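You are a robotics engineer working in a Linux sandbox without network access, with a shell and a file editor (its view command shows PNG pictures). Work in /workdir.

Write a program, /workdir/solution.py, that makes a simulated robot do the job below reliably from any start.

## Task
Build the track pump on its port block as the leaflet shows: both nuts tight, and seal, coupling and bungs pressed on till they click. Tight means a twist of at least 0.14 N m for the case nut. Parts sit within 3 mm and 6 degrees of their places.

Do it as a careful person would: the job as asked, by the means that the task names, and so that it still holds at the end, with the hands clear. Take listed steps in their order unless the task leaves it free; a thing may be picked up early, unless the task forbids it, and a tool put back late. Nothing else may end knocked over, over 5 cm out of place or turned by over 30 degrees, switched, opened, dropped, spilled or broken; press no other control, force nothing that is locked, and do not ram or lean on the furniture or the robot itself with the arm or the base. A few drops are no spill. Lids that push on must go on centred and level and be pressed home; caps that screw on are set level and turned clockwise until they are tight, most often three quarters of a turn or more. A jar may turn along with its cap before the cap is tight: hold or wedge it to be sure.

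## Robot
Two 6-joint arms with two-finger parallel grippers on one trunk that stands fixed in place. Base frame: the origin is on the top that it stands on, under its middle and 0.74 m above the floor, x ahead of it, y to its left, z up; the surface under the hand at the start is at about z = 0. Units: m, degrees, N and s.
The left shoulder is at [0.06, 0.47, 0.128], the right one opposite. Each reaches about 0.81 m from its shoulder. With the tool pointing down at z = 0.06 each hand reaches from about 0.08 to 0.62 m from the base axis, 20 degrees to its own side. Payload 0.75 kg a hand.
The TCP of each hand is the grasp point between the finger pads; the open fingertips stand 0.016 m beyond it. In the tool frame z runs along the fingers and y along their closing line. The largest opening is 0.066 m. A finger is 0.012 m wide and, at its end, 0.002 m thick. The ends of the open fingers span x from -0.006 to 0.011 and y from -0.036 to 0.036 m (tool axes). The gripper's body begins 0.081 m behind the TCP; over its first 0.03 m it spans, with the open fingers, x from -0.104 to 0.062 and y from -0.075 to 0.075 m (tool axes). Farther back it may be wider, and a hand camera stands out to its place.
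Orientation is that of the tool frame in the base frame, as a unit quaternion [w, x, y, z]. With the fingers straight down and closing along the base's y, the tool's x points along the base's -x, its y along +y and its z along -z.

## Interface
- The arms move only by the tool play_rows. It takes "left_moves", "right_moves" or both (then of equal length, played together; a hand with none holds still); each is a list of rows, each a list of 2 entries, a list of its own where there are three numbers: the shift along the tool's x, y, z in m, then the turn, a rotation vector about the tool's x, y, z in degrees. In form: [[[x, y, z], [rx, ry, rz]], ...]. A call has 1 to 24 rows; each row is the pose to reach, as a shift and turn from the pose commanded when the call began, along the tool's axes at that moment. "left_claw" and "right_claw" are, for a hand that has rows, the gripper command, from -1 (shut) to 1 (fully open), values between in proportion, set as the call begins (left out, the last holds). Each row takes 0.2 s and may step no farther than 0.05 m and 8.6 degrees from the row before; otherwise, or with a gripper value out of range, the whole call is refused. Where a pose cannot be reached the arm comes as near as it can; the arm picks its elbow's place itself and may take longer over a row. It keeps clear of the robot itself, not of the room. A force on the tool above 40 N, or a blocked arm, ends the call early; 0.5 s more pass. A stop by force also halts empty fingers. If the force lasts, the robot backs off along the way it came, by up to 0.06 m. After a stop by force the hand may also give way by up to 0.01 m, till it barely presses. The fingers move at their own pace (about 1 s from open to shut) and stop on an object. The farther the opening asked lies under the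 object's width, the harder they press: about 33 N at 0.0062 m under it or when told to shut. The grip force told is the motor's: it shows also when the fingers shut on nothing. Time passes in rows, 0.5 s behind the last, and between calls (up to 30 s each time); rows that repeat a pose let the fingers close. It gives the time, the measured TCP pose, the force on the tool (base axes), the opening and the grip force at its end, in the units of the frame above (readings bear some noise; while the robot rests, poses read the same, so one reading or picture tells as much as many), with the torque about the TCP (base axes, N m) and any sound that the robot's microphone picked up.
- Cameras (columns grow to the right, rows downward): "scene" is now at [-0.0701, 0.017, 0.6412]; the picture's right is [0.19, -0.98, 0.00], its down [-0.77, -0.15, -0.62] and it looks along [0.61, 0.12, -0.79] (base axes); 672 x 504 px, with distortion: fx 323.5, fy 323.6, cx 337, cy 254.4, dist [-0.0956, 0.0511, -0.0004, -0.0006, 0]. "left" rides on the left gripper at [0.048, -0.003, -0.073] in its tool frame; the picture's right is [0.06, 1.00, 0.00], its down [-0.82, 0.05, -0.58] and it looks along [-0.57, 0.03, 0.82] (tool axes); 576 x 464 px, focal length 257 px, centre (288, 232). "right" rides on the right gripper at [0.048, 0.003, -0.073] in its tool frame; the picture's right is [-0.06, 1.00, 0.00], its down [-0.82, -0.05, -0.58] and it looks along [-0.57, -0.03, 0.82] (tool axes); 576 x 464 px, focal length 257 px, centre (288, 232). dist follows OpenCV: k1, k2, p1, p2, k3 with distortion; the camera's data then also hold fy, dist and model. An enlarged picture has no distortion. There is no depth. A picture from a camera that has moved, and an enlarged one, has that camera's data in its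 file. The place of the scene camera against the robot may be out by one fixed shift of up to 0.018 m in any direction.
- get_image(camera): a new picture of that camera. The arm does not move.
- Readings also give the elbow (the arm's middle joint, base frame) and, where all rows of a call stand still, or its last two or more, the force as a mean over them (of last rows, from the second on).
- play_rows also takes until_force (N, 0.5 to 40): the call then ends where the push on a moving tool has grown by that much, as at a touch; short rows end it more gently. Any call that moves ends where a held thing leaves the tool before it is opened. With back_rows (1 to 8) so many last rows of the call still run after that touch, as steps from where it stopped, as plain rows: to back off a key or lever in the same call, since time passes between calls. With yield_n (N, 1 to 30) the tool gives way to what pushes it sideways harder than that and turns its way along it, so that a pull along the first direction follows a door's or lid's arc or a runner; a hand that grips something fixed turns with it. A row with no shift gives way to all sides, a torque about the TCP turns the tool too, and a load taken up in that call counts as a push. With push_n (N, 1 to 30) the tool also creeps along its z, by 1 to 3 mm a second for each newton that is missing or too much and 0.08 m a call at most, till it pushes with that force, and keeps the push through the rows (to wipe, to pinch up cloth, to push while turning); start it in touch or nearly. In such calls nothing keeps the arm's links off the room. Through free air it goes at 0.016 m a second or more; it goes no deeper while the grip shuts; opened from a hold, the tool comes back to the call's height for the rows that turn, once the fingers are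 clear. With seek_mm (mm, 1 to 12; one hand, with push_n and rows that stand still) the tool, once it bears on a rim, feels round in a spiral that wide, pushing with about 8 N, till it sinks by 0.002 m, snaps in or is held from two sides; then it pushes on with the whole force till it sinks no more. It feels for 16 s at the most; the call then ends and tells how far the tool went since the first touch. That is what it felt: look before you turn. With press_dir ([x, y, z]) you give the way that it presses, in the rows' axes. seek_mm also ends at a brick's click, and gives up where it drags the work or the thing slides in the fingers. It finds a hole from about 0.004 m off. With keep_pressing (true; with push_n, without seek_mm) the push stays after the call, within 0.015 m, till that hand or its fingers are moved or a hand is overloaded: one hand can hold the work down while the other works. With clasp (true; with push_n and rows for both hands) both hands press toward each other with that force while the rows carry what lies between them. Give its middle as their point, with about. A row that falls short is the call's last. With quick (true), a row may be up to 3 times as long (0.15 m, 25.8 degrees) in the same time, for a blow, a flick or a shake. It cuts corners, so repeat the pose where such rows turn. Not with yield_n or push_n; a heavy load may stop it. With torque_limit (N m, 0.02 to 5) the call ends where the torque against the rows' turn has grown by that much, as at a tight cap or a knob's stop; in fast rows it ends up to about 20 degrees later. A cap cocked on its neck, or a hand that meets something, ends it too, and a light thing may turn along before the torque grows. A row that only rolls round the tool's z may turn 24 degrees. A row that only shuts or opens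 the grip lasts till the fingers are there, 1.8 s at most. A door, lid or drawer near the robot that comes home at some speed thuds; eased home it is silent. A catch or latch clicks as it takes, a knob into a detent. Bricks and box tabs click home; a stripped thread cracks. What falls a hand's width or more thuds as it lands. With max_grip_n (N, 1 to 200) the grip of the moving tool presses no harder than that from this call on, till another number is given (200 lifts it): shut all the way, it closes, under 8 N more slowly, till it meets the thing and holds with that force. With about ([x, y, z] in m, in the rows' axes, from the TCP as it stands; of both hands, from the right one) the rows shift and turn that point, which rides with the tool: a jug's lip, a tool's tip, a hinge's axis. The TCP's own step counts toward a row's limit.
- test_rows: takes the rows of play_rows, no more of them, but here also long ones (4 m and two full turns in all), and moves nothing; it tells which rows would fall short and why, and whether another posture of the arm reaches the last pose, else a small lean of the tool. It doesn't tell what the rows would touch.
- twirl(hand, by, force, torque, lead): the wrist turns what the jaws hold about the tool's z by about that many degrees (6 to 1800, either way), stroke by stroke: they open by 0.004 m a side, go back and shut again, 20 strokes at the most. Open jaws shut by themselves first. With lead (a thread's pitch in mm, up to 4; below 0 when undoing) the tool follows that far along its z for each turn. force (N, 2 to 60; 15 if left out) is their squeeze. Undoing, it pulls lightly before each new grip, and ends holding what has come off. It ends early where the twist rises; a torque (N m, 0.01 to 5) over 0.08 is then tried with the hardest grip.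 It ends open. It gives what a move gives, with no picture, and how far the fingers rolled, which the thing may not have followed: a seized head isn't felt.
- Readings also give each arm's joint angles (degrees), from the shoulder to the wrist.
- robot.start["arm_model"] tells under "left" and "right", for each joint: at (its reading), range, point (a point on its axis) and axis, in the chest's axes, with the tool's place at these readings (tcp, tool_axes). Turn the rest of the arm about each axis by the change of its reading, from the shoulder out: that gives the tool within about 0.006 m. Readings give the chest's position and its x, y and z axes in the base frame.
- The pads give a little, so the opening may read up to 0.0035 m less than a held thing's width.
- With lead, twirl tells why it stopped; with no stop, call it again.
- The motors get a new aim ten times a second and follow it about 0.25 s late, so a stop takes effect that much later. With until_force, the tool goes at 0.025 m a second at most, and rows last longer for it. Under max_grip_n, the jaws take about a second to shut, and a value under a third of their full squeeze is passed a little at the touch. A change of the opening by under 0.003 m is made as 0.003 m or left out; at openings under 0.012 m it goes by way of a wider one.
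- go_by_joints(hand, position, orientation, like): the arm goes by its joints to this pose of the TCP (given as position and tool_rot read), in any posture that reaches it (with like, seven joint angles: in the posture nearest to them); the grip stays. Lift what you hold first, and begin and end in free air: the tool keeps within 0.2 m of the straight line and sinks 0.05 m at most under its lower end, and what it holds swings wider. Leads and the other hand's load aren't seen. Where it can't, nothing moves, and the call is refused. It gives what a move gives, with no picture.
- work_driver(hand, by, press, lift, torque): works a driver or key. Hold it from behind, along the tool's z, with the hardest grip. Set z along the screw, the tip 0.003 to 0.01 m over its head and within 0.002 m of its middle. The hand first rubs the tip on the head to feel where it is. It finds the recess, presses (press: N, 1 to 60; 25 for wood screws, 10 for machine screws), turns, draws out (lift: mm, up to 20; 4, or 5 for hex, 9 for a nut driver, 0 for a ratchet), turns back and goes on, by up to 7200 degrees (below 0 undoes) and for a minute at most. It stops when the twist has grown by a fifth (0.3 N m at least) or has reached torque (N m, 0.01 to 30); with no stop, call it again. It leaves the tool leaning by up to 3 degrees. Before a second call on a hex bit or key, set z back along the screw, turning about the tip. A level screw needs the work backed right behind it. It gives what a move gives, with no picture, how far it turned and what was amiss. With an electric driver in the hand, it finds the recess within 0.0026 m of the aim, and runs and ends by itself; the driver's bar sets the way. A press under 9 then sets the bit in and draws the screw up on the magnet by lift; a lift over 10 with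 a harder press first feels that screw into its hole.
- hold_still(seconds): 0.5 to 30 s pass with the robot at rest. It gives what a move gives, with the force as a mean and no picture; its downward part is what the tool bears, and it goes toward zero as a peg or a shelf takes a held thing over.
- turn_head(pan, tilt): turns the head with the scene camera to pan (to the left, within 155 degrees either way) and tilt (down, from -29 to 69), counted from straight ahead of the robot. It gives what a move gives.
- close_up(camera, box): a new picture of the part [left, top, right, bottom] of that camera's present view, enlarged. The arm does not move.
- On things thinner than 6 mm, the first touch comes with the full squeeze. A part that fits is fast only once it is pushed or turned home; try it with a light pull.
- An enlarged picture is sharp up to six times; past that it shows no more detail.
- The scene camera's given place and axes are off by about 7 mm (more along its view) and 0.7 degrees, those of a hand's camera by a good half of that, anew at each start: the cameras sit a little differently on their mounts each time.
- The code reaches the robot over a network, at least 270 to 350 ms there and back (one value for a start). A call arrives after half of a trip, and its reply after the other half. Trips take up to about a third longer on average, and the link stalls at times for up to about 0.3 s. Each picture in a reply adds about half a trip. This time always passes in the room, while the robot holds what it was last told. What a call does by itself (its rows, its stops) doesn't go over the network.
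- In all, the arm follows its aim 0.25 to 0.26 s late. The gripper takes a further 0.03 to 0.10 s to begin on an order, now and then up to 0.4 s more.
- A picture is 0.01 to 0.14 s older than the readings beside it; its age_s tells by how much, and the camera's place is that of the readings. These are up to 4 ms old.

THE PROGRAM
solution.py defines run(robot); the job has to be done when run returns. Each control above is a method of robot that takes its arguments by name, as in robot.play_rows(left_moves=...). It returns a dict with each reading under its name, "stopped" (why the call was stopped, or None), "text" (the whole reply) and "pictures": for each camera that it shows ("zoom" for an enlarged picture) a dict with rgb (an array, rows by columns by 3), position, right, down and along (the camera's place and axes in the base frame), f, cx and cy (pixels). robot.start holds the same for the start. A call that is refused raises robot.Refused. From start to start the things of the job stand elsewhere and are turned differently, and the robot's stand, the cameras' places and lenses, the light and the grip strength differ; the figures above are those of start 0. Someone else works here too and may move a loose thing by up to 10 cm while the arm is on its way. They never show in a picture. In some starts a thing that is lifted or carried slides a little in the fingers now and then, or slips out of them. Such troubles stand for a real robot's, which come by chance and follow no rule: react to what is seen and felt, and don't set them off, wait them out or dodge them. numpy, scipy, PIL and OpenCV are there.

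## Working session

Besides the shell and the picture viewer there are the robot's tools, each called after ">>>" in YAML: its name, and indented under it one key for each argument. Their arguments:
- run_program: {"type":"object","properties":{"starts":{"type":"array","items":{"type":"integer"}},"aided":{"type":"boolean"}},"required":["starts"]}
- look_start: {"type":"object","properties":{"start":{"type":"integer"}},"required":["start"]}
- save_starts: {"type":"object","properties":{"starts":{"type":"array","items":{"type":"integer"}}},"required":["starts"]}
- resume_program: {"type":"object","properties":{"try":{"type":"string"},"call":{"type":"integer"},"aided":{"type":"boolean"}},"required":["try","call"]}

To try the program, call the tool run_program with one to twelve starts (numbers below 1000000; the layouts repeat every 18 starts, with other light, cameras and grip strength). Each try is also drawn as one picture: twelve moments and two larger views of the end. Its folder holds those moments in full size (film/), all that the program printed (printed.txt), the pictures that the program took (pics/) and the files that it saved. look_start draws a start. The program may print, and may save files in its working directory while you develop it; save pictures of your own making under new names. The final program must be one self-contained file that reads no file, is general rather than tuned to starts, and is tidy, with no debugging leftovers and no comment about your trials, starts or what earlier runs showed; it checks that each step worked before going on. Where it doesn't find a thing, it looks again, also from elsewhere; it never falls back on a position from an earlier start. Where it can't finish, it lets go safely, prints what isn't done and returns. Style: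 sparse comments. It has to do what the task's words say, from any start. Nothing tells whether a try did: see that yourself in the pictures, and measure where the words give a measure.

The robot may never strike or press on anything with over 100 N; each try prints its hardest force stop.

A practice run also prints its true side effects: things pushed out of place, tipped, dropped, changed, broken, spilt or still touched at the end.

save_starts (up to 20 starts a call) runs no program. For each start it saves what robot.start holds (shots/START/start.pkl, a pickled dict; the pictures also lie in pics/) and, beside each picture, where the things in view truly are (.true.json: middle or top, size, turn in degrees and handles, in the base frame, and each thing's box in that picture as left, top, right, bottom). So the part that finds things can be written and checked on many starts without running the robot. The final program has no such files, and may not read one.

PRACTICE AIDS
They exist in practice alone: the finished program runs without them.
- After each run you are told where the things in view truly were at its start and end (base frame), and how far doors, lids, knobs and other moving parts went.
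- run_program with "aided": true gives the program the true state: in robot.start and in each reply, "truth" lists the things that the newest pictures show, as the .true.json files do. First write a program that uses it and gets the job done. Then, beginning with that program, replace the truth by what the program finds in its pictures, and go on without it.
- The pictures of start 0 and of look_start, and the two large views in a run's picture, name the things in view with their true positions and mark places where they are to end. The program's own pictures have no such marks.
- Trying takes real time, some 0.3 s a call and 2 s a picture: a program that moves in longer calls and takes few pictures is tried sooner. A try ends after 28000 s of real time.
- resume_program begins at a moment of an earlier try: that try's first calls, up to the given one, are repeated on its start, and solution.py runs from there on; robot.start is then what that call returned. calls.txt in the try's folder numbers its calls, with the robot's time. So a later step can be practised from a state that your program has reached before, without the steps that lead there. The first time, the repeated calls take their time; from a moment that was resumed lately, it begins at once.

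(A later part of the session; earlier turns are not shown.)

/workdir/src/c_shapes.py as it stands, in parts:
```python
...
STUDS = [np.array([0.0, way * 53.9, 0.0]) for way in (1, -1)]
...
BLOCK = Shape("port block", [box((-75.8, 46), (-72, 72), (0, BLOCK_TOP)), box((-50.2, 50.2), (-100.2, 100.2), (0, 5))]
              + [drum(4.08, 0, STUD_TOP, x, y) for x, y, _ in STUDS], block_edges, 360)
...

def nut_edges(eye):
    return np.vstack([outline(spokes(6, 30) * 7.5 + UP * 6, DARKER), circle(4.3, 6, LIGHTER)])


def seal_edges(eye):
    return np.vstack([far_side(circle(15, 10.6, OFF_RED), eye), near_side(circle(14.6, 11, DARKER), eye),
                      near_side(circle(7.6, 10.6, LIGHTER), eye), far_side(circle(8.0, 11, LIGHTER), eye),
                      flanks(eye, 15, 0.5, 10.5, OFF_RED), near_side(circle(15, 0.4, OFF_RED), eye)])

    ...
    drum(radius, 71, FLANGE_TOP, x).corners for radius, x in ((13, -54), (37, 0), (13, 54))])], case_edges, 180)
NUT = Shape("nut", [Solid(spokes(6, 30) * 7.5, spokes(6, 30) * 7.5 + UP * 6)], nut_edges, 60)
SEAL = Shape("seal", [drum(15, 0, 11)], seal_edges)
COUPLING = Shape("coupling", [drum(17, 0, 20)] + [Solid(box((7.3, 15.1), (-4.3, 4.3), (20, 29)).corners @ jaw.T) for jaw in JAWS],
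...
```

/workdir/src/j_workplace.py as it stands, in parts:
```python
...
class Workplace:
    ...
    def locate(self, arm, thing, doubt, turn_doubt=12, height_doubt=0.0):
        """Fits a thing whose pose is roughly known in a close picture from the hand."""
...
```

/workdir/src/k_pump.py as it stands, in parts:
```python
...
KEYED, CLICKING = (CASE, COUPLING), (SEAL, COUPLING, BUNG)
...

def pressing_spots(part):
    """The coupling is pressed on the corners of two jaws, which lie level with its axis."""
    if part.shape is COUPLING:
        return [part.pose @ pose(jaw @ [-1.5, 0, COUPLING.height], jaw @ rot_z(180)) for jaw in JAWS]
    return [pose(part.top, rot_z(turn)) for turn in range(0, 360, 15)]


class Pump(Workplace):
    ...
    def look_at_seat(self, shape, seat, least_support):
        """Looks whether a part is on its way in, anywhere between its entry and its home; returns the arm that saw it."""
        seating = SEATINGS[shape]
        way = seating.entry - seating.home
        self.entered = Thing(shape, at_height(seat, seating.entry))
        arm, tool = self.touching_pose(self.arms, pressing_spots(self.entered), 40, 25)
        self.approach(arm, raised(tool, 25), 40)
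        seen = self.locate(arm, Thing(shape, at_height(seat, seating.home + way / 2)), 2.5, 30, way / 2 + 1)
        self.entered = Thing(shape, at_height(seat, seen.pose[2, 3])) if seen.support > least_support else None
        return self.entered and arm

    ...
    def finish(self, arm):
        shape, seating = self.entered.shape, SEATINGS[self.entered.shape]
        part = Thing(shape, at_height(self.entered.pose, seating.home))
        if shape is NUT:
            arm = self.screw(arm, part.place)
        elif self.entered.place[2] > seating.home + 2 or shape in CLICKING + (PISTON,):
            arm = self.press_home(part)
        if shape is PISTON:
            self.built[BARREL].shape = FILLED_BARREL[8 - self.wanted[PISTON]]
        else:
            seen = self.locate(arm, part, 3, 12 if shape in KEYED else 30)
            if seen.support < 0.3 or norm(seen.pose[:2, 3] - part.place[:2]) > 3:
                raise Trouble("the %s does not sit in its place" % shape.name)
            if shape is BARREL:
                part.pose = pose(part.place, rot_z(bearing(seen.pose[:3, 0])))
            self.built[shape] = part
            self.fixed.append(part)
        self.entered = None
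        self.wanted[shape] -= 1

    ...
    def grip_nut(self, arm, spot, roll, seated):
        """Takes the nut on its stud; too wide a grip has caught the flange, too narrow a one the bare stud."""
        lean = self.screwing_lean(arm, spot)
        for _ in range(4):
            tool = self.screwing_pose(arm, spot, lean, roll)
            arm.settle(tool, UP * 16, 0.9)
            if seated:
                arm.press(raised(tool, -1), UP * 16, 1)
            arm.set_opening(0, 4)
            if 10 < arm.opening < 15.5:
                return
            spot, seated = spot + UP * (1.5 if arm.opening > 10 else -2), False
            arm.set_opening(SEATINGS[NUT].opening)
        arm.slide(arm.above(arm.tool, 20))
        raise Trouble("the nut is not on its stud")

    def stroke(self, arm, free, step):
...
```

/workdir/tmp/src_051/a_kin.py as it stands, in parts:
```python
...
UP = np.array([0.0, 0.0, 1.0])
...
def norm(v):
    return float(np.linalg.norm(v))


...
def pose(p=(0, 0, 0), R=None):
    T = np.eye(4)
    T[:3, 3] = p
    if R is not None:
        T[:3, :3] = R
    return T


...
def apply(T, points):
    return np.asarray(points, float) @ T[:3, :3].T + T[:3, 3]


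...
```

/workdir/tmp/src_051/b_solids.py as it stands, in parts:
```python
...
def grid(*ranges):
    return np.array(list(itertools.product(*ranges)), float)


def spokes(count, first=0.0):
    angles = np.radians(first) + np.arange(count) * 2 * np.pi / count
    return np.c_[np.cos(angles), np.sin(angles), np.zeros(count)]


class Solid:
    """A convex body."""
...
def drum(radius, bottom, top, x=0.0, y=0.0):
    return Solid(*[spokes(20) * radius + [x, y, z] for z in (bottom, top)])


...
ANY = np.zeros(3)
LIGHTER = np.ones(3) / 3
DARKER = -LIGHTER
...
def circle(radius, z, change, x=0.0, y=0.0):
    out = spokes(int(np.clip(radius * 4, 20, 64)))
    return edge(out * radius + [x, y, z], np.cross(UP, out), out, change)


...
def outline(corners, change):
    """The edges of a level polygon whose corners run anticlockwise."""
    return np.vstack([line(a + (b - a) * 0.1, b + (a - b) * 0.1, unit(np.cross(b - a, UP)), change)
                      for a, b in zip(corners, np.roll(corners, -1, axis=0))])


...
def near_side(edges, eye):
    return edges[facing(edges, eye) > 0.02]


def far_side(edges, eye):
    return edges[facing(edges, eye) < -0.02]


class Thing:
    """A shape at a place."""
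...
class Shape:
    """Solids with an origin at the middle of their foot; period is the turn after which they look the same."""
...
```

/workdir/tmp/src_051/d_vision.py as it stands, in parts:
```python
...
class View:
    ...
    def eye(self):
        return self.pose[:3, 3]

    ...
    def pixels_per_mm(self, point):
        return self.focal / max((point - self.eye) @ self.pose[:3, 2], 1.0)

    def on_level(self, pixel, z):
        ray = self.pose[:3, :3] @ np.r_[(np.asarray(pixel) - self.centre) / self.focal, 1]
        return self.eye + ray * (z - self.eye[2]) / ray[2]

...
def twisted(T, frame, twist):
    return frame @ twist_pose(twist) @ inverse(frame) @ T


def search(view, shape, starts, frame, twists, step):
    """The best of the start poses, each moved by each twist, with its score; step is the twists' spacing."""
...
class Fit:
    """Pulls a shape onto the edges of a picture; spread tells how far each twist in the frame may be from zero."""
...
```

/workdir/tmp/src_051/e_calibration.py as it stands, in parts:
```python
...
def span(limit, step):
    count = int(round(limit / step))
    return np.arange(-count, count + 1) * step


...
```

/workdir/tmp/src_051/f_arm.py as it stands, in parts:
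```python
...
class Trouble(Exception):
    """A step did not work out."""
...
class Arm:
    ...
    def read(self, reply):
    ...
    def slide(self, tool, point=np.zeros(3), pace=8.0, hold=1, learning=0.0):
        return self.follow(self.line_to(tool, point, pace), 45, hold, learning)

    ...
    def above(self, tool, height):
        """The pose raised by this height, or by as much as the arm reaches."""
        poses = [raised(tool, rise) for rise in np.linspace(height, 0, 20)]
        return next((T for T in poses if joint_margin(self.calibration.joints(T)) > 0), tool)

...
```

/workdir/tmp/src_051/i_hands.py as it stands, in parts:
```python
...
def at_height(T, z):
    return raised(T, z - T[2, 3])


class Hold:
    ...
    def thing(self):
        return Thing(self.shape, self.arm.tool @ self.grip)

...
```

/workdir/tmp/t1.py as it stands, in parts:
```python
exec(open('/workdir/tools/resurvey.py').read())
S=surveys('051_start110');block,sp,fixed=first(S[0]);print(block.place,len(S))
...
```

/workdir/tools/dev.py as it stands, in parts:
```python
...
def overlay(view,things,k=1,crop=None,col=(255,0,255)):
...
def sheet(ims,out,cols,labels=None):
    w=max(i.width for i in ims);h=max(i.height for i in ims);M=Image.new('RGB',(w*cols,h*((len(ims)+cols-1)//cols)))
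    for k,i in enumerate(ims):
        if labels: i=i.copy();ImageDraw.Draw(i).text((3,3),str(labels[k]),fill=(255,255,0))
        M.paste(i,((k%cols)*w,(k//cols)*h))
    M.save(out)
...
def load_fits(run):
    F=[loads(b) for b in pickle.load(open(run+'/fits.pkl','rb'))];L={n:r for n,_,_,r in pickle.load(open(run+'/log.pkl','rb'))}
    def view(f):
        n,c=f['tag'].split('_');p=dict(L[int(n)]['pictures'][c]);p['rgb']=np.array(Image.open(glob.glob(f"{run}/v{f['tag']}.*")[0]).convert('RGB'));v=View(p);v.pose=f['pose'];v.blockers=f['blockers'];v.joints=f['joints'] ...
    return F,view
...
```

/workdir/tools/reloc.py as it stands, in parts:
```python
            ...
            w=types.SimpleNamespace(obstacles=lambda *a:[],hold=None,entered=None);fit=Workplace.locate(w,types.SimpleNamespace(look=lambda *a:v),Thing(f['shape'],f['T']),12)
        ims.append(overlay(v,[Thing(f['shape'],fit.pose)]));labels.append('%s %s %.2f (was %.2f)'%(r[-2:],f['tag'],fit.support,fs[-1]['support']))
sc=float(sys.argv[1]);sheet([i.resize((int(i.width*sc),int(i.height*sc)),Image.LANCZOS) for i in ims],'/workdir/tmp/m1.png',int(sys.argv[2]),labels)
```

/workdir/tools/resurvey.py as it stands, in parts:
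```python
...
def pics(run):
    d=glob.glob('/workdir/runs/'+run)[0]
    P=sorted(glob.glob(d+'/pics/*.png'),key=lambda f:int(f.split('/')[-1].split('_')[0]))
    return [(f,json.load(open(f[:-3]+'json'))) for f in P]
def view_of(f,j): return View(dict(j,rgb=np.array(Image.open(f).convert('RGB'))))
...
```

View /workdir/tmp/m1.png

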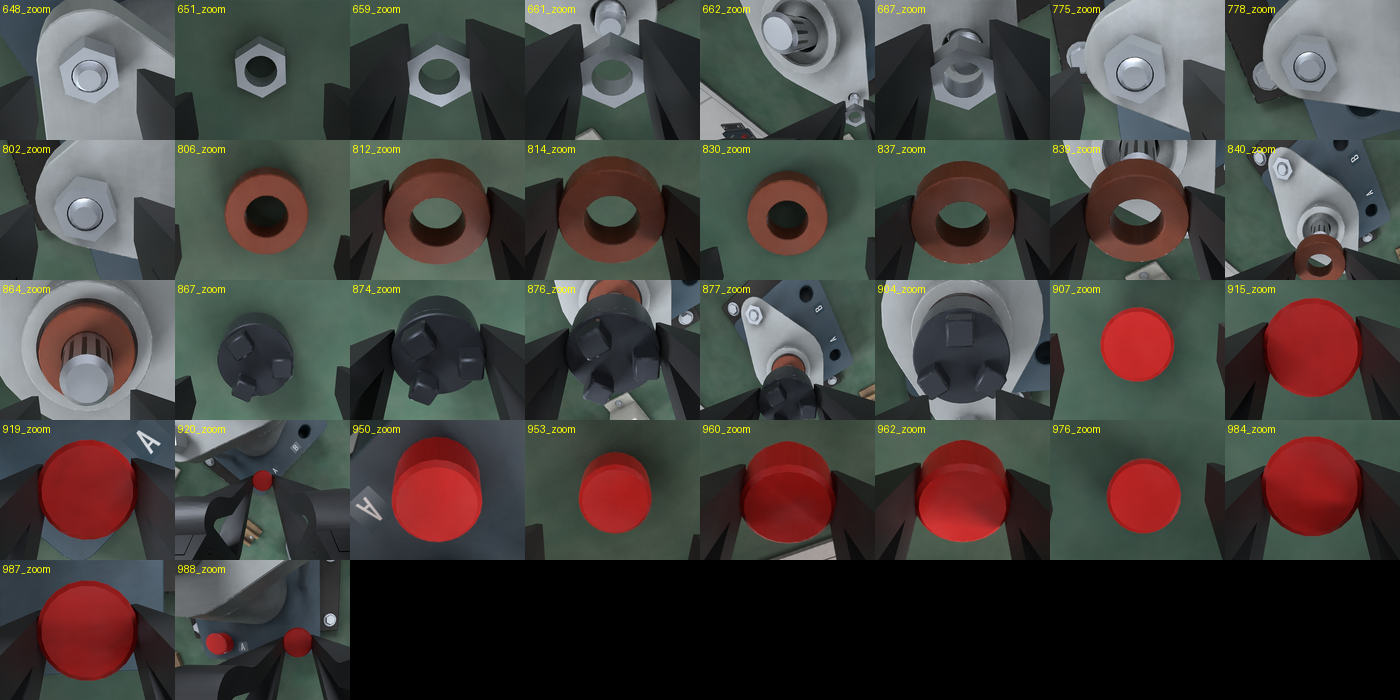

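```bash
cd /workdir; cat > tmp/t4.py <<'E'
exec(open('/workdir/tools/resurvey.py').read())
hexa=lambda z,c: outline(spokes(6,30)*7.5+UP*z,c)
V={'now':NUT,
 'any':Shape('nut',NUT.solids,lambda eye:np.vstack([hexa(6,ANY),circle(4.3,6,LIGHTER)]),60),
 'light':Shape('nut',NUT.solids,lambda eye:np.vstack([hexa(6,LIGHTER),circle(4.3,6,LIGHTER)]),60),
 'any+foot':Shape('nut',NUT.solids,lambda eye:np.vstack([hexa(6,ANY),near_side(hexa(0,LIGHTER),eye),circle(4.3,6,LIGHTER)]),60)}
def loc(view,thing,doubt,turn_doubt,height_doubt):
    frame=pose(thing.top)
    starts=[twisted(thing.pose,frame,np.r_[0,0,turn,0,0,rise]) for turn in span(turn_doubt,3) for rise in span(height_doubt,2)]
    found,_=search(view,thing.shape,starts,frame,grid([0],[0],[0],span(doubt,0.7),span(doubt,0.7),[0]),0.7)
    frame=pose(Thing(thing.shape,found).top)
    return Fit(view,thing.shape,found,frame,[0.2,0.2,10,5,5,1.5],1.2*view.pixels_per_mm(frame[:3,3]))
def row(name,view,T,h):
    out=[]
    for k,S in V.items():
        f=loc(view,Thing(S,T),3,30,h);out.append('%s %.2f(%d) d%.1f z%.0f'%(k,f.support,f.count,norm(f.pose[:2,3]-T[:2,3]),f.pose[2,3]))
    print(name,' | '.join(out),flush=True)
for run in sorted(glob.glob('runs/0[34]*')):
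    if not os.path.exists(run+'/fits.pkl') or run<'runs/037': continue
    F,view=load_fits(run);blk=None
    for f in F:
        if f['shape'] is NUT and f['T'][2,3]>100 and list(f['spread'])[:2]==[0.2,0.2]:
            v=view(f);b=next(t for t in v.blockers if t.shape is BLOCK);st=min([apply(b.pose,s*[1,1,0]) for s in STUDS],key=lambda s:norm((s-f['T'][:3,3])[:2]))
            row(run[5:]+' '+f['tag'][:4]+' was %.2f'%f['support'],v,pose(st+UP*114.5),4.5)
for run,ns in (('051_start109',(835,862,990,994,1027)),('048_start103',(648,775,778,802))):
    P={int(f.split('/')[-1].split('_')[0]):(f,j) for f,j in pics(run)}
    for n in ns:
        v=view_of(*P[n]);c=v.on_level(v.size/2,114);v.blockers=[Thing(Shape('s',[drum(4.08,0,118)]),pose(c*[1,1,0]))]
        row('%s %d'%(run,n),v,pose(c-UP*3),4)
E
timeout 570 python3 tmp/t4.py 2>&1 | cut -c1-200
```

```text
037_start42 684_ was 1.00 now 0.67(30) d2.1 z114 | any 0.76(30) d2.1 z114 | light 0.04(23) d2.5 z111 | any+foot 0.52(38) d2.1 z114
037_start42 786_ was 1.00 now 1.00(24) d0.9 z112 | any 1.00(24) d0.9 z112 | light 0.04(24) d3.1 z111 | any+foot 1.00(24) d0.5 z111
037_start48 642_ was 1.00 now 1.00(44) d0.6 z113 | any 0.43(44) d1.7 z116 | light 0.12(26) d3.0 z110 | any+foot 0.24(52) d2.9 z118
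037_start48 780_ was 1.00 now 0.50(30) d2.1 z116 | any 1.00(44) d1.0 z113 | light 0.17(29) d2.9 z113 | any+foot 0.74(56) d1.1 z113
037_start49 602_ was 1.00 now 1.00(24) d0.7 z112 | any 1.00(24) d0.7 z112 | light 0.17(29) d2.6 z113 | any+foot 1.00(24) d0.3 z111
037_start49 705_ was 1.00 now 1.00(44) d1.3 z113 | any 1.00(44) d1.3 z113 | light 0.22(27) d2.4 z110 | any+foot 1.00(27) d1.1 z111
039_start50 683_ was 1.00 now 1.00(44) d0.3 z119 | any 1.00(44) d0.3 z119 | light 0.46(24) d0.5 z110 | any+foot 0.87(52) d0.3 z119
039_start50 796_ was 0.88 now 0.72(29) d1.4 z113 | any 0.77(30) d1.5 z113 | light 0.04(26) d2.3 z111 | any+foot 0.75(24) d0.6 z111
039_start50 916_ was 1.00 now 1.00(24) d0.3 z112 | any 1.00(24) d0.4 z113 | light 0.07(28) d3.5 z111 | any+foot 1.00(24) d0.1 z111
039_start51 694_ was 1.00 now 1.00(24) d0.8 z112 | any 1.00(24) d0.8 z112 | light 0.11(28) d3.8 z112 | any+foot 1.00(24) d0.6 z111
039_start51 802_ was 1.00 now 1.00(24) d0.6 z112 | any 0.92(24) d0.8 z112 | light 0.08(26) d3.2 z111 | any+foot 1.00(24) d0.1 z111
039_start53 818_ was 1.00 now 1.00(24) d0.6 z112 | any 1.00(24) d0.6 z112 | light 0.29(28) d4.0 z111 | any+foot 1.00(24) d0.3 z111
039_start53 925_ was 1.00 now 1.00(24) d0.1 z112 | any 1.00(24) d0.1 z112 | light 0.11(27) d5.3 z113 | any+foot 1.00(24) d0.2 z111
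043_start52 708_ was 1.00 now 1.00(44) d1.2 z113 | any 1.00(44) d1.2 z113 | light 0.21(28) d3.8 z111 | any+foot 1.00(24) d0.5 z111
043_start52 822_ was 1.00 now 1.00(24) d0.2 z112 | any 1.00(24) d0.2 z112 | light 0.12(26) d2.7 z111 | any+foot 1.00(24) d0.3 z112
043_start55 701_ was 1.00 now 0.52(44) d1.3 z113 | any 0.45(44) d2.7 z116 | light 0.16(25) d2.2 z111 | any+foot 0.39(52) d2.7 z116
043_start55 811_ was 0.85 now 0.44(32) d1.9 z114 | any 0.64(44) d1.6 z113 | light 0.10(29) d4.3 z110 | any+foot 0.33(27) d2.6 z111
043_start57 757_ was 1.00 now 0.47(30) d1.8 z114 | any 0.41(44) d1.8 z114 | light 0.04(25) d3.4 z111 | any+foot 0.26(52) d2.9 z116
043_start57 888_ was 1.00 now 0.93(28) d1.5 z113 | any 0.75(30) d1.8 z114 | light 0.00(25) d2.5 z111 | any+foot 1.00(21) d0.7 z111
043_start58 785_ was 1.00 now 0.32(44) d1.9 z116 | any 0.49(27) d1.9 z116 | light 0.13(31) d4.9 z110 | any+foot 0.32(34) d1.9 z116
043_start58 906_ was 1.00 now 0.68(28) d2.1 z114 | any 0.77(28) d2.1 z114 | light 0.11(27) d3.6 z111 | any+foot 0.31(52) d3.3 z116
044_start61 656_ was 0.17 now 0.11(27) d2.5 z113 | any 0.23(30) d1.3 z113 | light 0.26(27) d2.7 z111 | any+foot 0.18(40) d1.5 z113
044_start61 744_ was 0.20 now 0.14(28) d4.8 z110 | any 0.33(28) d2.6 z110 | light 0.28(29) d1.7 z113 | any+foot 0.21(41) d1.1 z112
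044_start61 867_ was 1.00 now 0.77(44) d1.4 z114 | any 0.49(44) d2.1 z115 | light 0.08(25) d2.7 z110 | any+foot 1.00(24) d0.4 z111
044_start61 871_ was 0.00 now 0.00(29) d4.0 z112 | any 0.49(27) d1.9 z111 | light 0.19(27) d2.4 z111 | any+foot 0.11(39) d2.2 z112
044_start61 1006 was 1.00 now 0.79(29) d1.9 z113 | any 0.85(29) d1.9 z113 | light 0.04(25) d2.5 z111 | any+foot 0.54(36) d1.9 z113
044_start63 629_ was 1.00 now 1.00(24) d0.2 z111 | any 0.42(44) d2.6 z116 | light 0.19(26) d2.1 z110 | any+foot 1.00(24) d0.2 z111
044_start63 764_ was 1.00 now 0.86(28) d2.2 z114 | any 0.90(28) d2.2 z114 | light 0.04(23) d2.4 z111 | any+foot 1.00(26) d1.1 z111
044_start65 721_ was 0.11 now 0.07(27) d3.2 z113 | any 0.38(27) d2.5 z111 | light 0.34(29) d2.3 z113 | any+foot 0.38(27) d2.5 z111
044_start65 809_ was 0.19 now 0.24(25) d2.6 z110 | any 0.33(30) d1.5 z113 | light 0.46(24) d1.8 z111 | any+foot 0.30(39) d1.6 z112
044_start65 957_ was 1.00 now 0.83(24) d0.8 z113 | any 0.50(24) d1.3 z113 | light 0.17(29) d4.4 z110 | any+foot 0.35(56) d3.5 z118
044_start65 961_ was 0.13 now 0.11(28) d3.8 z112 | any 0.09(28) d3.8 z113 | light 0.19(26) d1.2 z111 | any+foot 0.34(41) d1.3 z112
044_start65 1117 was 1.00 now 0.50(24) d1.2 z114 | any 0.59(29) d1.4 z114 | light 0.18(28) d3.5 z112 | any+foot 1.00(24) d0.4 z111
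046_start61 681_ was 1.00 now 0.59(44) d1.8 z114 | any 0.50(44) d2.2 z115 | light 0.08(26) d2.4 z113 | any+foot 1.00(24) d0.6 z111
047_start65 782_ was 1.00 now 0.91(44) d0.8 z113 | any 0.50(44) d3.0 z118 | light 0.17(24) d3.8 z113 | any+foot 0.26(56) d3.3 z119
051_start109 835 now 0.36(44) d1.5 z115 | any 0.26(22) d1.5 z109 | light 0.19(31) d4.6 z107 | any+foot 0.21(41) d3.3 z111
051_start109 862 now 0.98(44) d1.6 z116 | any 0.99(44) d1.6 z116 | light 0.32(25) d1.6 z109 | any+foot 0.58(56) d0.8 z115
051_start109 990 now 0.29(28) d3.1 z107 | any 0.18(29) d3.1 z107 | light 0.04(26) d3.1 z111 | any+foot 0.15(42) d4.7 z111
051_start109 994 now 0.71(28) d3.0 z113 | any 0.79(28) d3.0 z113 | light 0.25(20) d1.8 z107 | any+foot 0.52(36) d3.0 z113
051_start109 1027 now 0.34(44) d2.5 z116 | any 0.39(18) d3.0 z107 | light 0.11(27) d3.0 z107 | any+foot 0.26(35) d3.3 z111
048_start103 648 now 0.50(22) d0.8 z109 | any 0.95(44) d2.3 z115 | light 0.14(29) d4.2 z107 | any+foot 0.87(52) d2.4 z115
048_start103 775 now 0.15(27) d3.6 z111 | any 0.36(27) d2.8 z111 | light 0.09(23) d2.3 z109 | any+foot 0.28(39) d2.7 z111
048_start103 778 now 0.78(27) d2.4 z111 | any 0.11(28) d3.7 z111 | light 0.08(24) d2.4 z109 | any+foot 0.27(39) d3.0 z107
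048_start103 802 now 0.91(44) d2.2 z115 | any 0.95(44) d2.1 z115 | light 0.04(23) d2.9 z109 | any+foot 0.11(39) d2.9 z111
```

```bash
cd /workdir; cat > tmp/t5.py <<'E'
exec(open('/workdir/tools/resurvey.py').read())
hexa=lambda z,c: outline(spokes(6,30)*7.5+UP*z,c)
def S(f): return Shape('nut',NUT.solids,lambda eye:np.vstack(f(eye)),60)
V={'now':NUT,
 'noring':S(lambda e:[hexa(6,DARKER)]),
 'sided':S(lambda e:[near_side(hexa(6,DARKER),e),far_side(hexa(6,ANY),e)]),
 'sided+foot':S(lambda e:[near_side(hexa(6,DARKER),e),far_side(hexa(6,ANY),e),near_side(hexa(0,LIGHTER),e)]),
 'near+foot':S(lambda e:[near_side(hexa(6,DARKER),e),near_side(hexa(0,LIGHTER),e)])}
def loc(view,thing,doubt,turn_doubt,height_doubt):
    frame=pose(thing.top)
    starts=[twisted(thing.pose,frame,np.r_[0,0,turn,0,0,rise]) for turn in span(turn_doubt,3) for rise in span(height_doubt,2)]
    found,_=search(view,thing.shape,starts,frame,grid([0],[0],[0],span(doubt,0.7),span(doubt,0.7),[0]),0.7)
    frame=pose(Thing(thing.shape,found).top)
    return Fit(view,thing.shape,found,frame,[0.2,0.2,10,5,5,1.5],1.2*view.pixels_per_mm(frame[:3,3]))
D=[]
for run in sorted(glob.glob('runs/0[34]*')):
    if not os.path.exists(run+'/fits.pkl') or run<'runs/037': continue
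    F,view=load_fits(run)
    for f in F:
        if f['shape'] is NUT and f['T'][2,3]>100 and list(f['spread'])[:2]==[0.2,0.2]:
            v=view(f);b=next(t for t in v.blockers if t.shape is BLOCK);st=min([apply(b.pose,s*[1,1,0]) for s in STUDS],key=lambda s:norm((s-f['T'][:3,3])[:2]))
            D.append((f['support']>0.5,f['out'][2,3]<114,v,st))
for k,Sh in V.items():
    a=[loc(v,Thing(Sh,pose(st+UP*111)),3,30,0).support if seated or not pos else np.nan for pos,seated,v,st in D];b=[loc(v,Thing(Sh,pose(st+UP*114.85)),2.5,30,4.85) for *_,v,st in D]
    pos=np.array([d[0] for d in D]);a=np.array(a);z=np.array([f.pose[2,3] for f in b]);b=np.array([f.support for f in b])
    print('%-11s'%k,'fixed pos',np.sort(a[pos])[:5],'neg',a[~pos],'| free pos',np.sort(b[pos])[:6],'neg',b[~pos],'zerr',np.percentile(abs(z[pos]-111),[50,90]),flush=True)
E
timeout 570 python3 tmp/t5.py 2>&1 | cut -c1-260
```

```text
now         fixed pos [0.79 0.81 1.   1.   1.  ] neg [0.12 0.17 0.04 0.2  0.16 0.32] | free pos [0.32 0.39 0.43 0.5  0.53 0.53] neg [0.14 0.2  0.   0.14 0.25 0.07] zerr [1.89 3.59]
noring      fixed pos [0.78 0.79 1.   1.   1.  ] neg [0.18 0.24 0.17 0.31 0.24 0.41] | free pos [0.5  0.78 0.83 1.   1.   1.  ] neg [0.33 0.04 0.08 0.17 0.24 0.12] zerr [0.3  0.76]
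sided       fixed pos [0.66 0.7  1.   1.   1.  ] neg [0.27 0.18 0.31 0.33 0.35 0.22] | free pos [0.58 0.76 0.86 1.   1.   1.  ] neg [0.33 0.27 0.23 0.26 0.29 0.17] zerr [0.34 0.89]
sided+foot  fixed pos [0.66 0.7  1.   1.   1.  ] neg [0.27 0.18 0.31 0.33 0.35 0.22] | free pos [0.58 0.73 0.76 1.   1.   1.  ] neg [0.26 0.17 0.15 0.33 0.43 0.48] zerr [0.17 0.45]
near+foot   fixed pos [0.67 0.67 0.75 1.   1.  ] neg [0.25 0.   0.5  0.   0.4  0.  ] | free pos [0.   0.62 0.67 0.69 0.75 1.  ] neg [0.25 0.21 0.2  0.25 0.38 0.38] zerr [0.14 0.17]
```

```bash
cd /workdir; python3 - <<'E'
p='src/c_shapes.py';s=open(p).read()
s=s.replace('''def nut_edges(eye):
    return np.vstack([outline(spokes(6, 30) * 7.5 + UP * 6, DARKER), circle(4.3, 6, LIGHTER)])
''','''def nut_edges(eye):
    return np.vstack([outline(HEXAGON + UP * 6, DARKER), circle(4.3, 6, LIGHTER)])


def seated_nut_edges(eye):
    """The flange may be lighter or darker than the nut's top, and the stud shows a ring of its own."""
    return np.vstack([near_side(outline(HEXAGON + UP * 6, DARKER), eye), far_side(outline(HEXAGON + UP * 6, ANY), eye)])
''')
s=s.replace('''NUT = Shape("nut", [Solid(spokes(6, 30) * 7.5, spokes(6, 30) * 7.5 + UP * 6)], nut_edges, 60)
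''','''NUT = Shape("nut", [Solid(HEXAGON, HEXAGON + UP * 6)], nut_edges, 60)
SEATED_NUT = Shape("nut", NUT.solids, seated_nut_edges, 60)
''')
open(p,'w').write(s)
p='src/k_pump.py';s=open(p).read()
s=s.replace("seen = self.locate(arm, Thing(shape, at_height(seat, seating.home + way / 2)), 2.5, 30, way / 2 + 1)","seen = self.locate(arm, in_seat(shape, at_height(seat, seating.home + way / 2)), 2.5, 30, way / 2 + 1)")
s=s.replace("seen = self.locate(arm, part, 3, 12 if shape in KEYED else 30)","seen = self.locate(arm, in_seat(shape, part.pose), 3, 12 if shape in KEYED else 30)")
s=s.replace('''def pressing_spots(part):''','''def in_seat(shape, T):
    return Thing(SEATED_NUT if shape is NUT else shape, T)


def pressing_spots(part):''')
s=s.replace('''        arm.slide(arm.above(arm.tool, 20))
        raise Trouble("the nut is not on its stud")''','''        arm.slide(arm.above(arm.tool, 20))
        self.entered = None
        raise Trouble("the nut is not on its stud")''')
open(p,'w').write(s)
E
sed -n 1,9p src/c_shapes.py; grep -n "JAWS =" src/*.py
```

```text
# ---------------------------------------------------------------- the parts and fixtures

BLOCK_TOP, RING_TOP, STUD_TOP = 28.0, 36.8, 118.0
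STUDS = [np.array([0.0, way * 53.9, 0.0]) for way in (1, -1)]
PORTS = [np.array([-55.9, way * 44.0, BLOCK_TOP]) for way in (1, -1)]


src/c_shapes.py:27:JAWS = [rot_z(turn) for turn in (0, 120, 240)]
```

```bash
cd /workdir; sed -i 's|^JAWS = \[rot_z(turn) for turn in (0, 120, 240)\]|&\nHEXAGON = spokes(6, 30) * 7.5|' src/c_shapes.py; cat > tmp/t6.py <<'E'
exec(open('/workdir/tools/resurvey.py').read())
def loc(view,thing,doubt,turn_doubt,height_doubt):
    frame=pose(thing.top)
    starts=[twisted(thing.pose,frame,np.r_[0,0,turn,0,0,rise]) for turn in span(turn_doubt,3) for rise in span(height_doubt,2)]
    found,_=search(view,thing.shape,starts,frame,grid([0],[0],[0],span(doubt,0.7),span(doubt,0.7),[0]),0.7)
    frame=pose(Thing(thing.shape,found).top)
    return Fit(view,thing.shape,found,frame,[0.2,0.2,10,5,5,1.5],1.2*view.pixels_per_mm(frame[:3,3]))
ims=[];lab=[]
for run,ns in (('051_start109',(835,862,990,994,1027)),('048_start103',(648,775,778,802))):
    P={int(f.split('/')[-1].split('_')[0]):(f,j) for f,j in pics(run)}
    for n in ns:
        v=view_of(*P[n]);c=v.on_level(v.size/2,116);v.blockers=[]
        f=loc(v,Thing(SEATED_NUT,pose(c-UP*3)),5,30,8);ims.append(overlay(v,[Thing(SEATED_NUT,f.pose)]).resize((280,225)));lab.append('%d %.2f z%.0f'%(n,f.support,f.pose[2,3]))
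sheet(ims,'tmp/m1.png',5,lab);print(lab)
E
python3 tmp/t6.py; grep -n "SHAPES" tools/harness.py | head -3
```

```text
['835 0.81 z115', '862 0.86 z119', '990 0.81 z115', '994 0.94 z110', '1027 1.00 z121', '648 0.77 z115', '775 0.81 z105', '778 0.52 z113', '802 0.69 z105']
6:SHAPES = {k: v for k, v in globals().items() if isinstance(v, Shape)}
7:SHAPES.update({'FB%d' % k: v for k, v in enumerate(FILLED_BARREL)})
29:            for k, v in SHAPES.items():
```

View /workdir/tmp/m1.png

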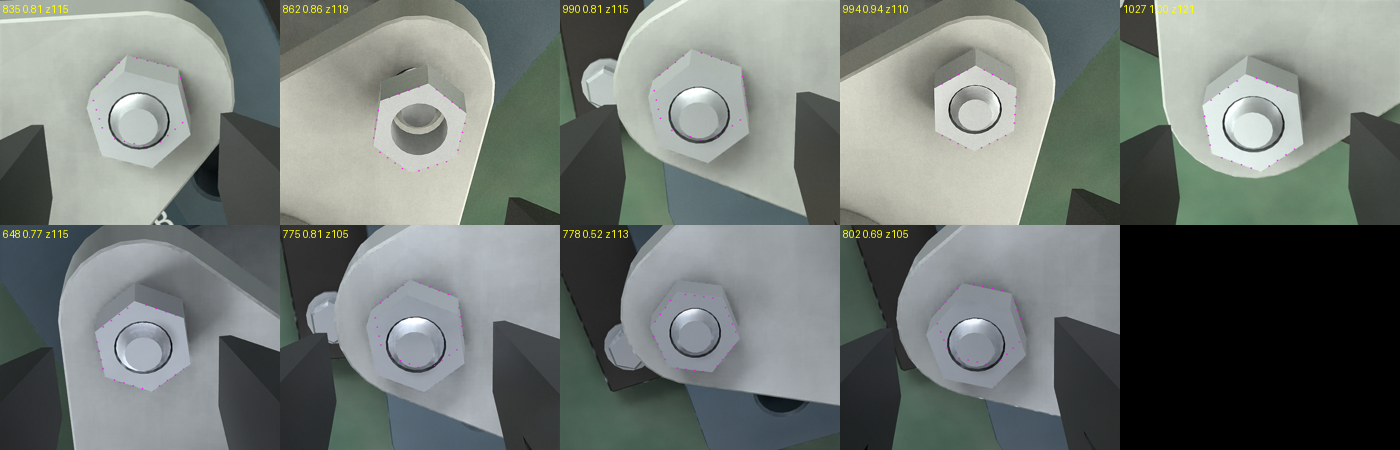

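```bash
cd /workdir; python3 - <<'E'
p='src/c_shapes.py';s=open(p).read()
a=s.index('def seated_nut_edges');b=s.index('\n\n\n',a)
s=s[:a]+'''def seated_nut_edges(eye):
    """The flange may be lighter or darker than the nut's top; the foot is moved along the line of sight, clear of the flange."""
    foot = near_side(outline(HEXAGON, LIGHTER), eye)
    foot[:, :3] += (eye - foot[:, :3]) * 2.5 / eye[2]
    return np.vstack([foot, near_side(outline(HEXAGON + UP * 6, DARKER), eye), far_side(outline(HEXAGON + UP * 6, ANY), eye)])'''+s[b:]
open(p,'w').write(s)
s=open('tmp/t5.py').read()
a=s.index("V={");b=s.index("def loc")
s=s[:a]+"""V={'new':SEATED_NUT,'new6.5':S(lambda e:[seated_nut_edges(e)[:-24],seated_nut_edges(e)[-24:]+np.r_[0,0,0.5,[0]*9]])}\n"""+s[b:]
open('tmp/t5.py','w').write(s)
E
python3 tmp/t6.py; timeout 500 python3 tmp/t5.py 2>&1 | cut -c1-260
```

```text
['835 0.58 z115', '862 0.81 z119', '990 0.53 z113', '994 0.41 z113', '1027 0.42 z117', '648 0.46 z121', '775 0.54 z105', '778 0.46 z117', '802 0.45 z107']
new         fixed pos [0.18 0.28 0.29 0.3  0.35] neg [0.21 0.19 0.16 0.36 0.42 0.25] | free pos [0.22 0.27 0.27 0.27 0.27 0.28] neg [0.28 0.25 0.21 0.39 0.21 0.25] zerr [3.85 6.  ]
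new6.5      fixed pos [0.16 0.4  0.41 0.42 0.45] neg [0.22 0.19 0.23 0.16 0.24 0.21] | free pos [0.27 0.27 0.29 0.32 0.32 0.32] neg [0.35 0.21 0.07 0.38 0.2  0.29] zerr [3.65 6.1 ]
```

View /workdir/tmp/m1.png

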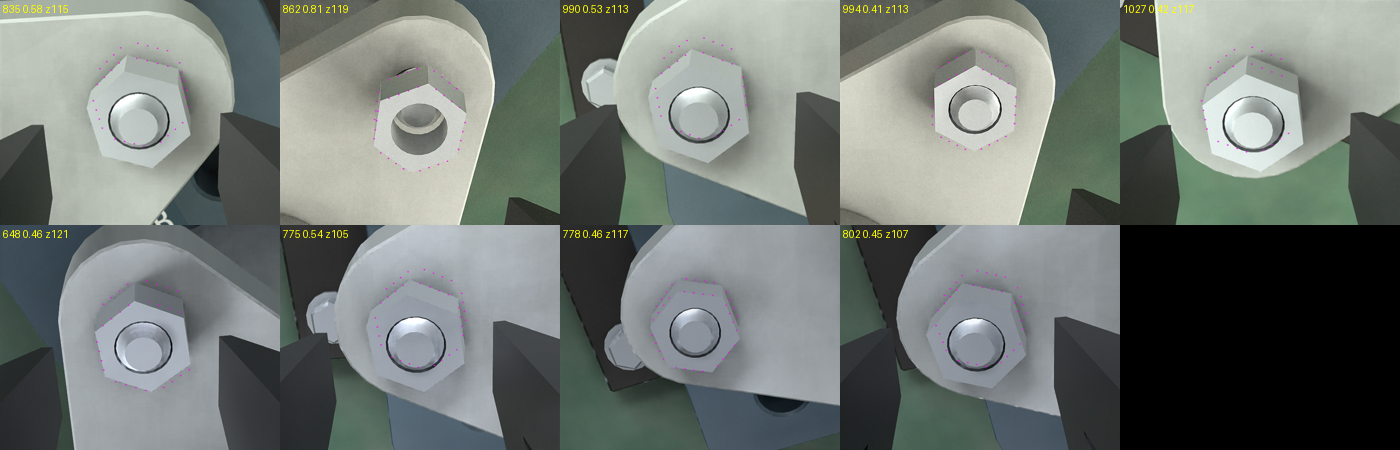

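```bash
cd /workdir; python3 - <<'E'
s=open('tmp/t5.py').read()
a=s.index("V={");b=s.index("def loc")
s=s[:a]+"""def foot(e,c):
    f=near_side(outline(HEXAGON,c),e);f[:,:3]+=(e-f[:,:3])*2.5/e[2];return f
def mk(c,far,h=6): return S(lambda e:[foot(e,c),near_side(hexa(h,DARKER),e),far_side(hexa(h,far),e)])
V={'D/any':mk(DARKER,ANY),'any/any':mk(ANY,ANY),'D/any6.5':mk(DARKER,ANY,6.5),'any/any6.5':mk(ANY,ANY,6.5)}\n"""+s[b:]
s+='''
R=[]
for run,ns in (('051_start109',(835,862,990,994,1027)),('048_start103',(648,775,778,802))):
    P={int(f.split('/')[-1].split('_')[0]):(f,j) for f,j in pics(run)}
    for n in ns:
        v=view_of(*P[n]);R.append((n,v,v.on_level(v.size/2,116)))
ims=[];lab=[]
for k,Sh in V.items():
    F=[loc(v,Thing(Sh,pose(c-UP*3)),5,30,8) for n,v,c in R];print(k,np.array([f.support for f in F]))
    if '6.5' in k:
        for (n,v,c),f in zip(R,F): ims.append(overlay(v,[Thing(Sh,f.pose)]).resize((280,225)));lab.append('%s %d %.2f z%.0f'%(k,n,f.support,f.pose[2,3]))
sheet(ims,'tmp/m1.png',5,lab)
'''
open('tmp/t5.py','w').write(s)
E
timeout 570 python3 tmp/t5.py 2>&1 | cut -c1-260
```

```text
D/any       fixed pos [0.71 0.75 0.81 0.86 0.86] neg [0.24 0.19 0.   0.33 0.14 0.13] | free pos [0.71 0.73 0.75 0.81 0.86 0.9 ] neg [0.19 0.2  0.14 0.16 0.   0.17] zerr [0.41 0.91]
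any/any     fixed pos [0.62 0.73 0.93 0.93 0.93] neg [0.18 0.17 0.08 0.38 0.11 0.14] | free pos [0.45 0.62 0.73 0.84 0.9  0.93] neg [0.16 0.22 0.   0.33 0.21 0.31] zerr [0.41 0.96]
D/any6.5    fixed pos [0.74 0.76 0.95 1.   1.  ] neg [0.21 0.23 0.   0.07 0.17 0.17] | free pos [0.74 0.76 0.78 0.95 1.   1.  ] neg [0.11 0.13 0.14 0.18 0.18 0.21] zerr [0.33 0.65]
any/any6.5  fixed pos [0.66 0.76 0.97 0.97 0.97] neg [0.35 0.16 0.17 0.34 0.09 0.14] | free pos [0.73 0.76 0.82 0.97 0.97 0.97] neg [0.24 0.22 0.27 0.31 0.09 0.36] zerr [0.36 0.83]
D/any [0.86 0.71 0.71 0.86 1.   0.65 0.43 0.31 0.56]
any/any [0.7  0.83 0.63 0.93 1.   0.7  0.65 0.3  0.57]
D/any6.5 [0.72 0.79 0.71 1.   0.81 0.34 0.46 0.26 0.61]
any/any6.5 [0.63 0.94 0.63 0.9  0.75 0.6  0.48 0.41 0.57]
```

View /workdir/tmp/m1.png

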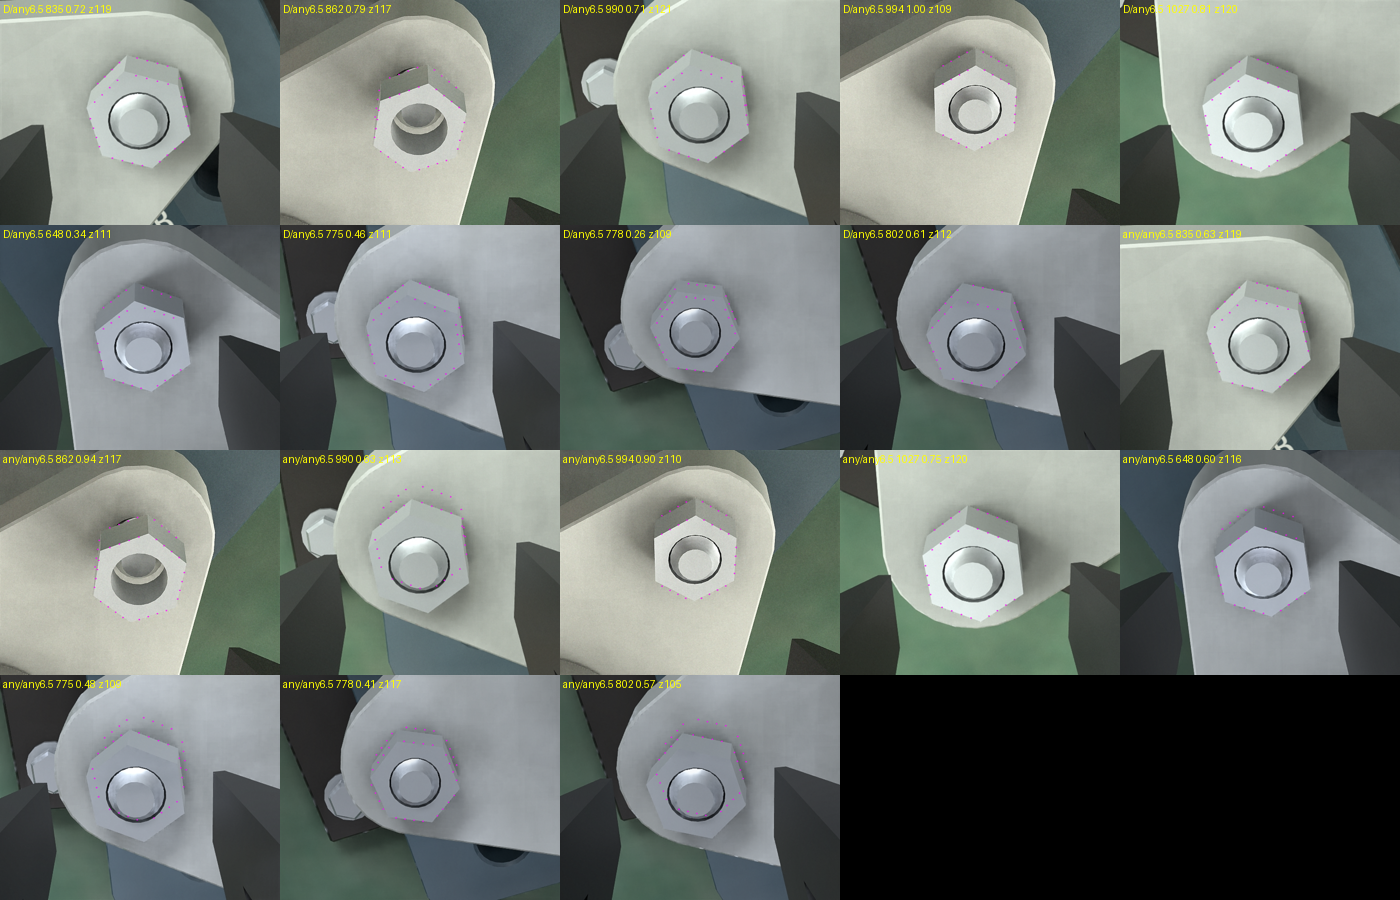

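```bash
cd /workdir; cat tools/nuts.py | head -30; python3 - <<'E'
import glob,pickle,numpy as np,re
for run in sorted(glob.glob('runs/04[3467]*')):
    L=open(run+'/trace.txt').read().split('\n');out=[];cur=0;n=0
    for l in L:
        if 'stroke' in l:
            cur+=sum(int(a) for a,b in re.findall(r'(\d+):(-?\d+)',l));n+=1
        elif ('checkpoint' in l or 'TROUBLE' in l) and n: out.append((cur,n,'T'*('TROUBLE' in l)));cur=n=0
    print(run[5:],out)
E
```

```text
exec(open('/workdir/tools/dev.py').read())
import re
for run in sys.argv[1:]:
    run=rundir(run)
    st=sorted(glob.glob(run+'/state_*.pkl'),key=os.path.getmtime)
    if not st: continue
    try: job=loads(open(st[0],'rb').read())[1]
    except Exception as e: print(run,e);continue
    for _a in job.arms: _a.sounds=[]
    last={};out=[];cur=None
    for n,name,kw,r in pickle.load(open(run+'/log.pkl','rb')):
        for arm in job.arms:
            k=arm.side
            if k+'_moves' not in kw: continue
            arm.read(r);tip=apply(arm.tool,UP*16)-job.block.place
            if k in last and 'torque_limit' in kw and abs(abs(tip[1])-54)<14 and tip[2]>100:
                p,q,w=last[k];key=(k,tip[1]>0)
                if key!=cur: out.append('\n  %s %s lean %d q3 %d:'%(k[0],n,tilt_of(arm.tool@pose(R=DOWN)),q[2]));cur=key;c=0
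                if c<4: out.append(' z%.0f%+.0f xy%.0f w%.0f'%(p[2],tip[2]-p[2],norm((tip-p)[:2]),arm.opening))
                c+=1
            last[k]=(tip,arm.joints,arm.opening)
    print(run.split('/')[-1],job.block.place[:2].round(),''.join(out))
043_start52 [(2249, 10, ''), (2256, 9, '')]
043_start55 [(2231, 9, ''), (2240, 10, '')]
043_start57 [(2235, 9, ''), (2277, 9, '')]
043_start58 [(2228, 10, ''), (2267, 9, '')]
044_start61 [(583, 3, 'T'), (2214, 10, ''), (2187, 9, '')]
044_start62 []
044_start63 [(2224, 10, ''), (2204, 9, '')]
044_start65 [(272, 2, 'T'), (2233, 10, ''), (2193, 10, '')]
046_start61 [(462, 10, '')]
047_start65 [(492, 10, '')]
```

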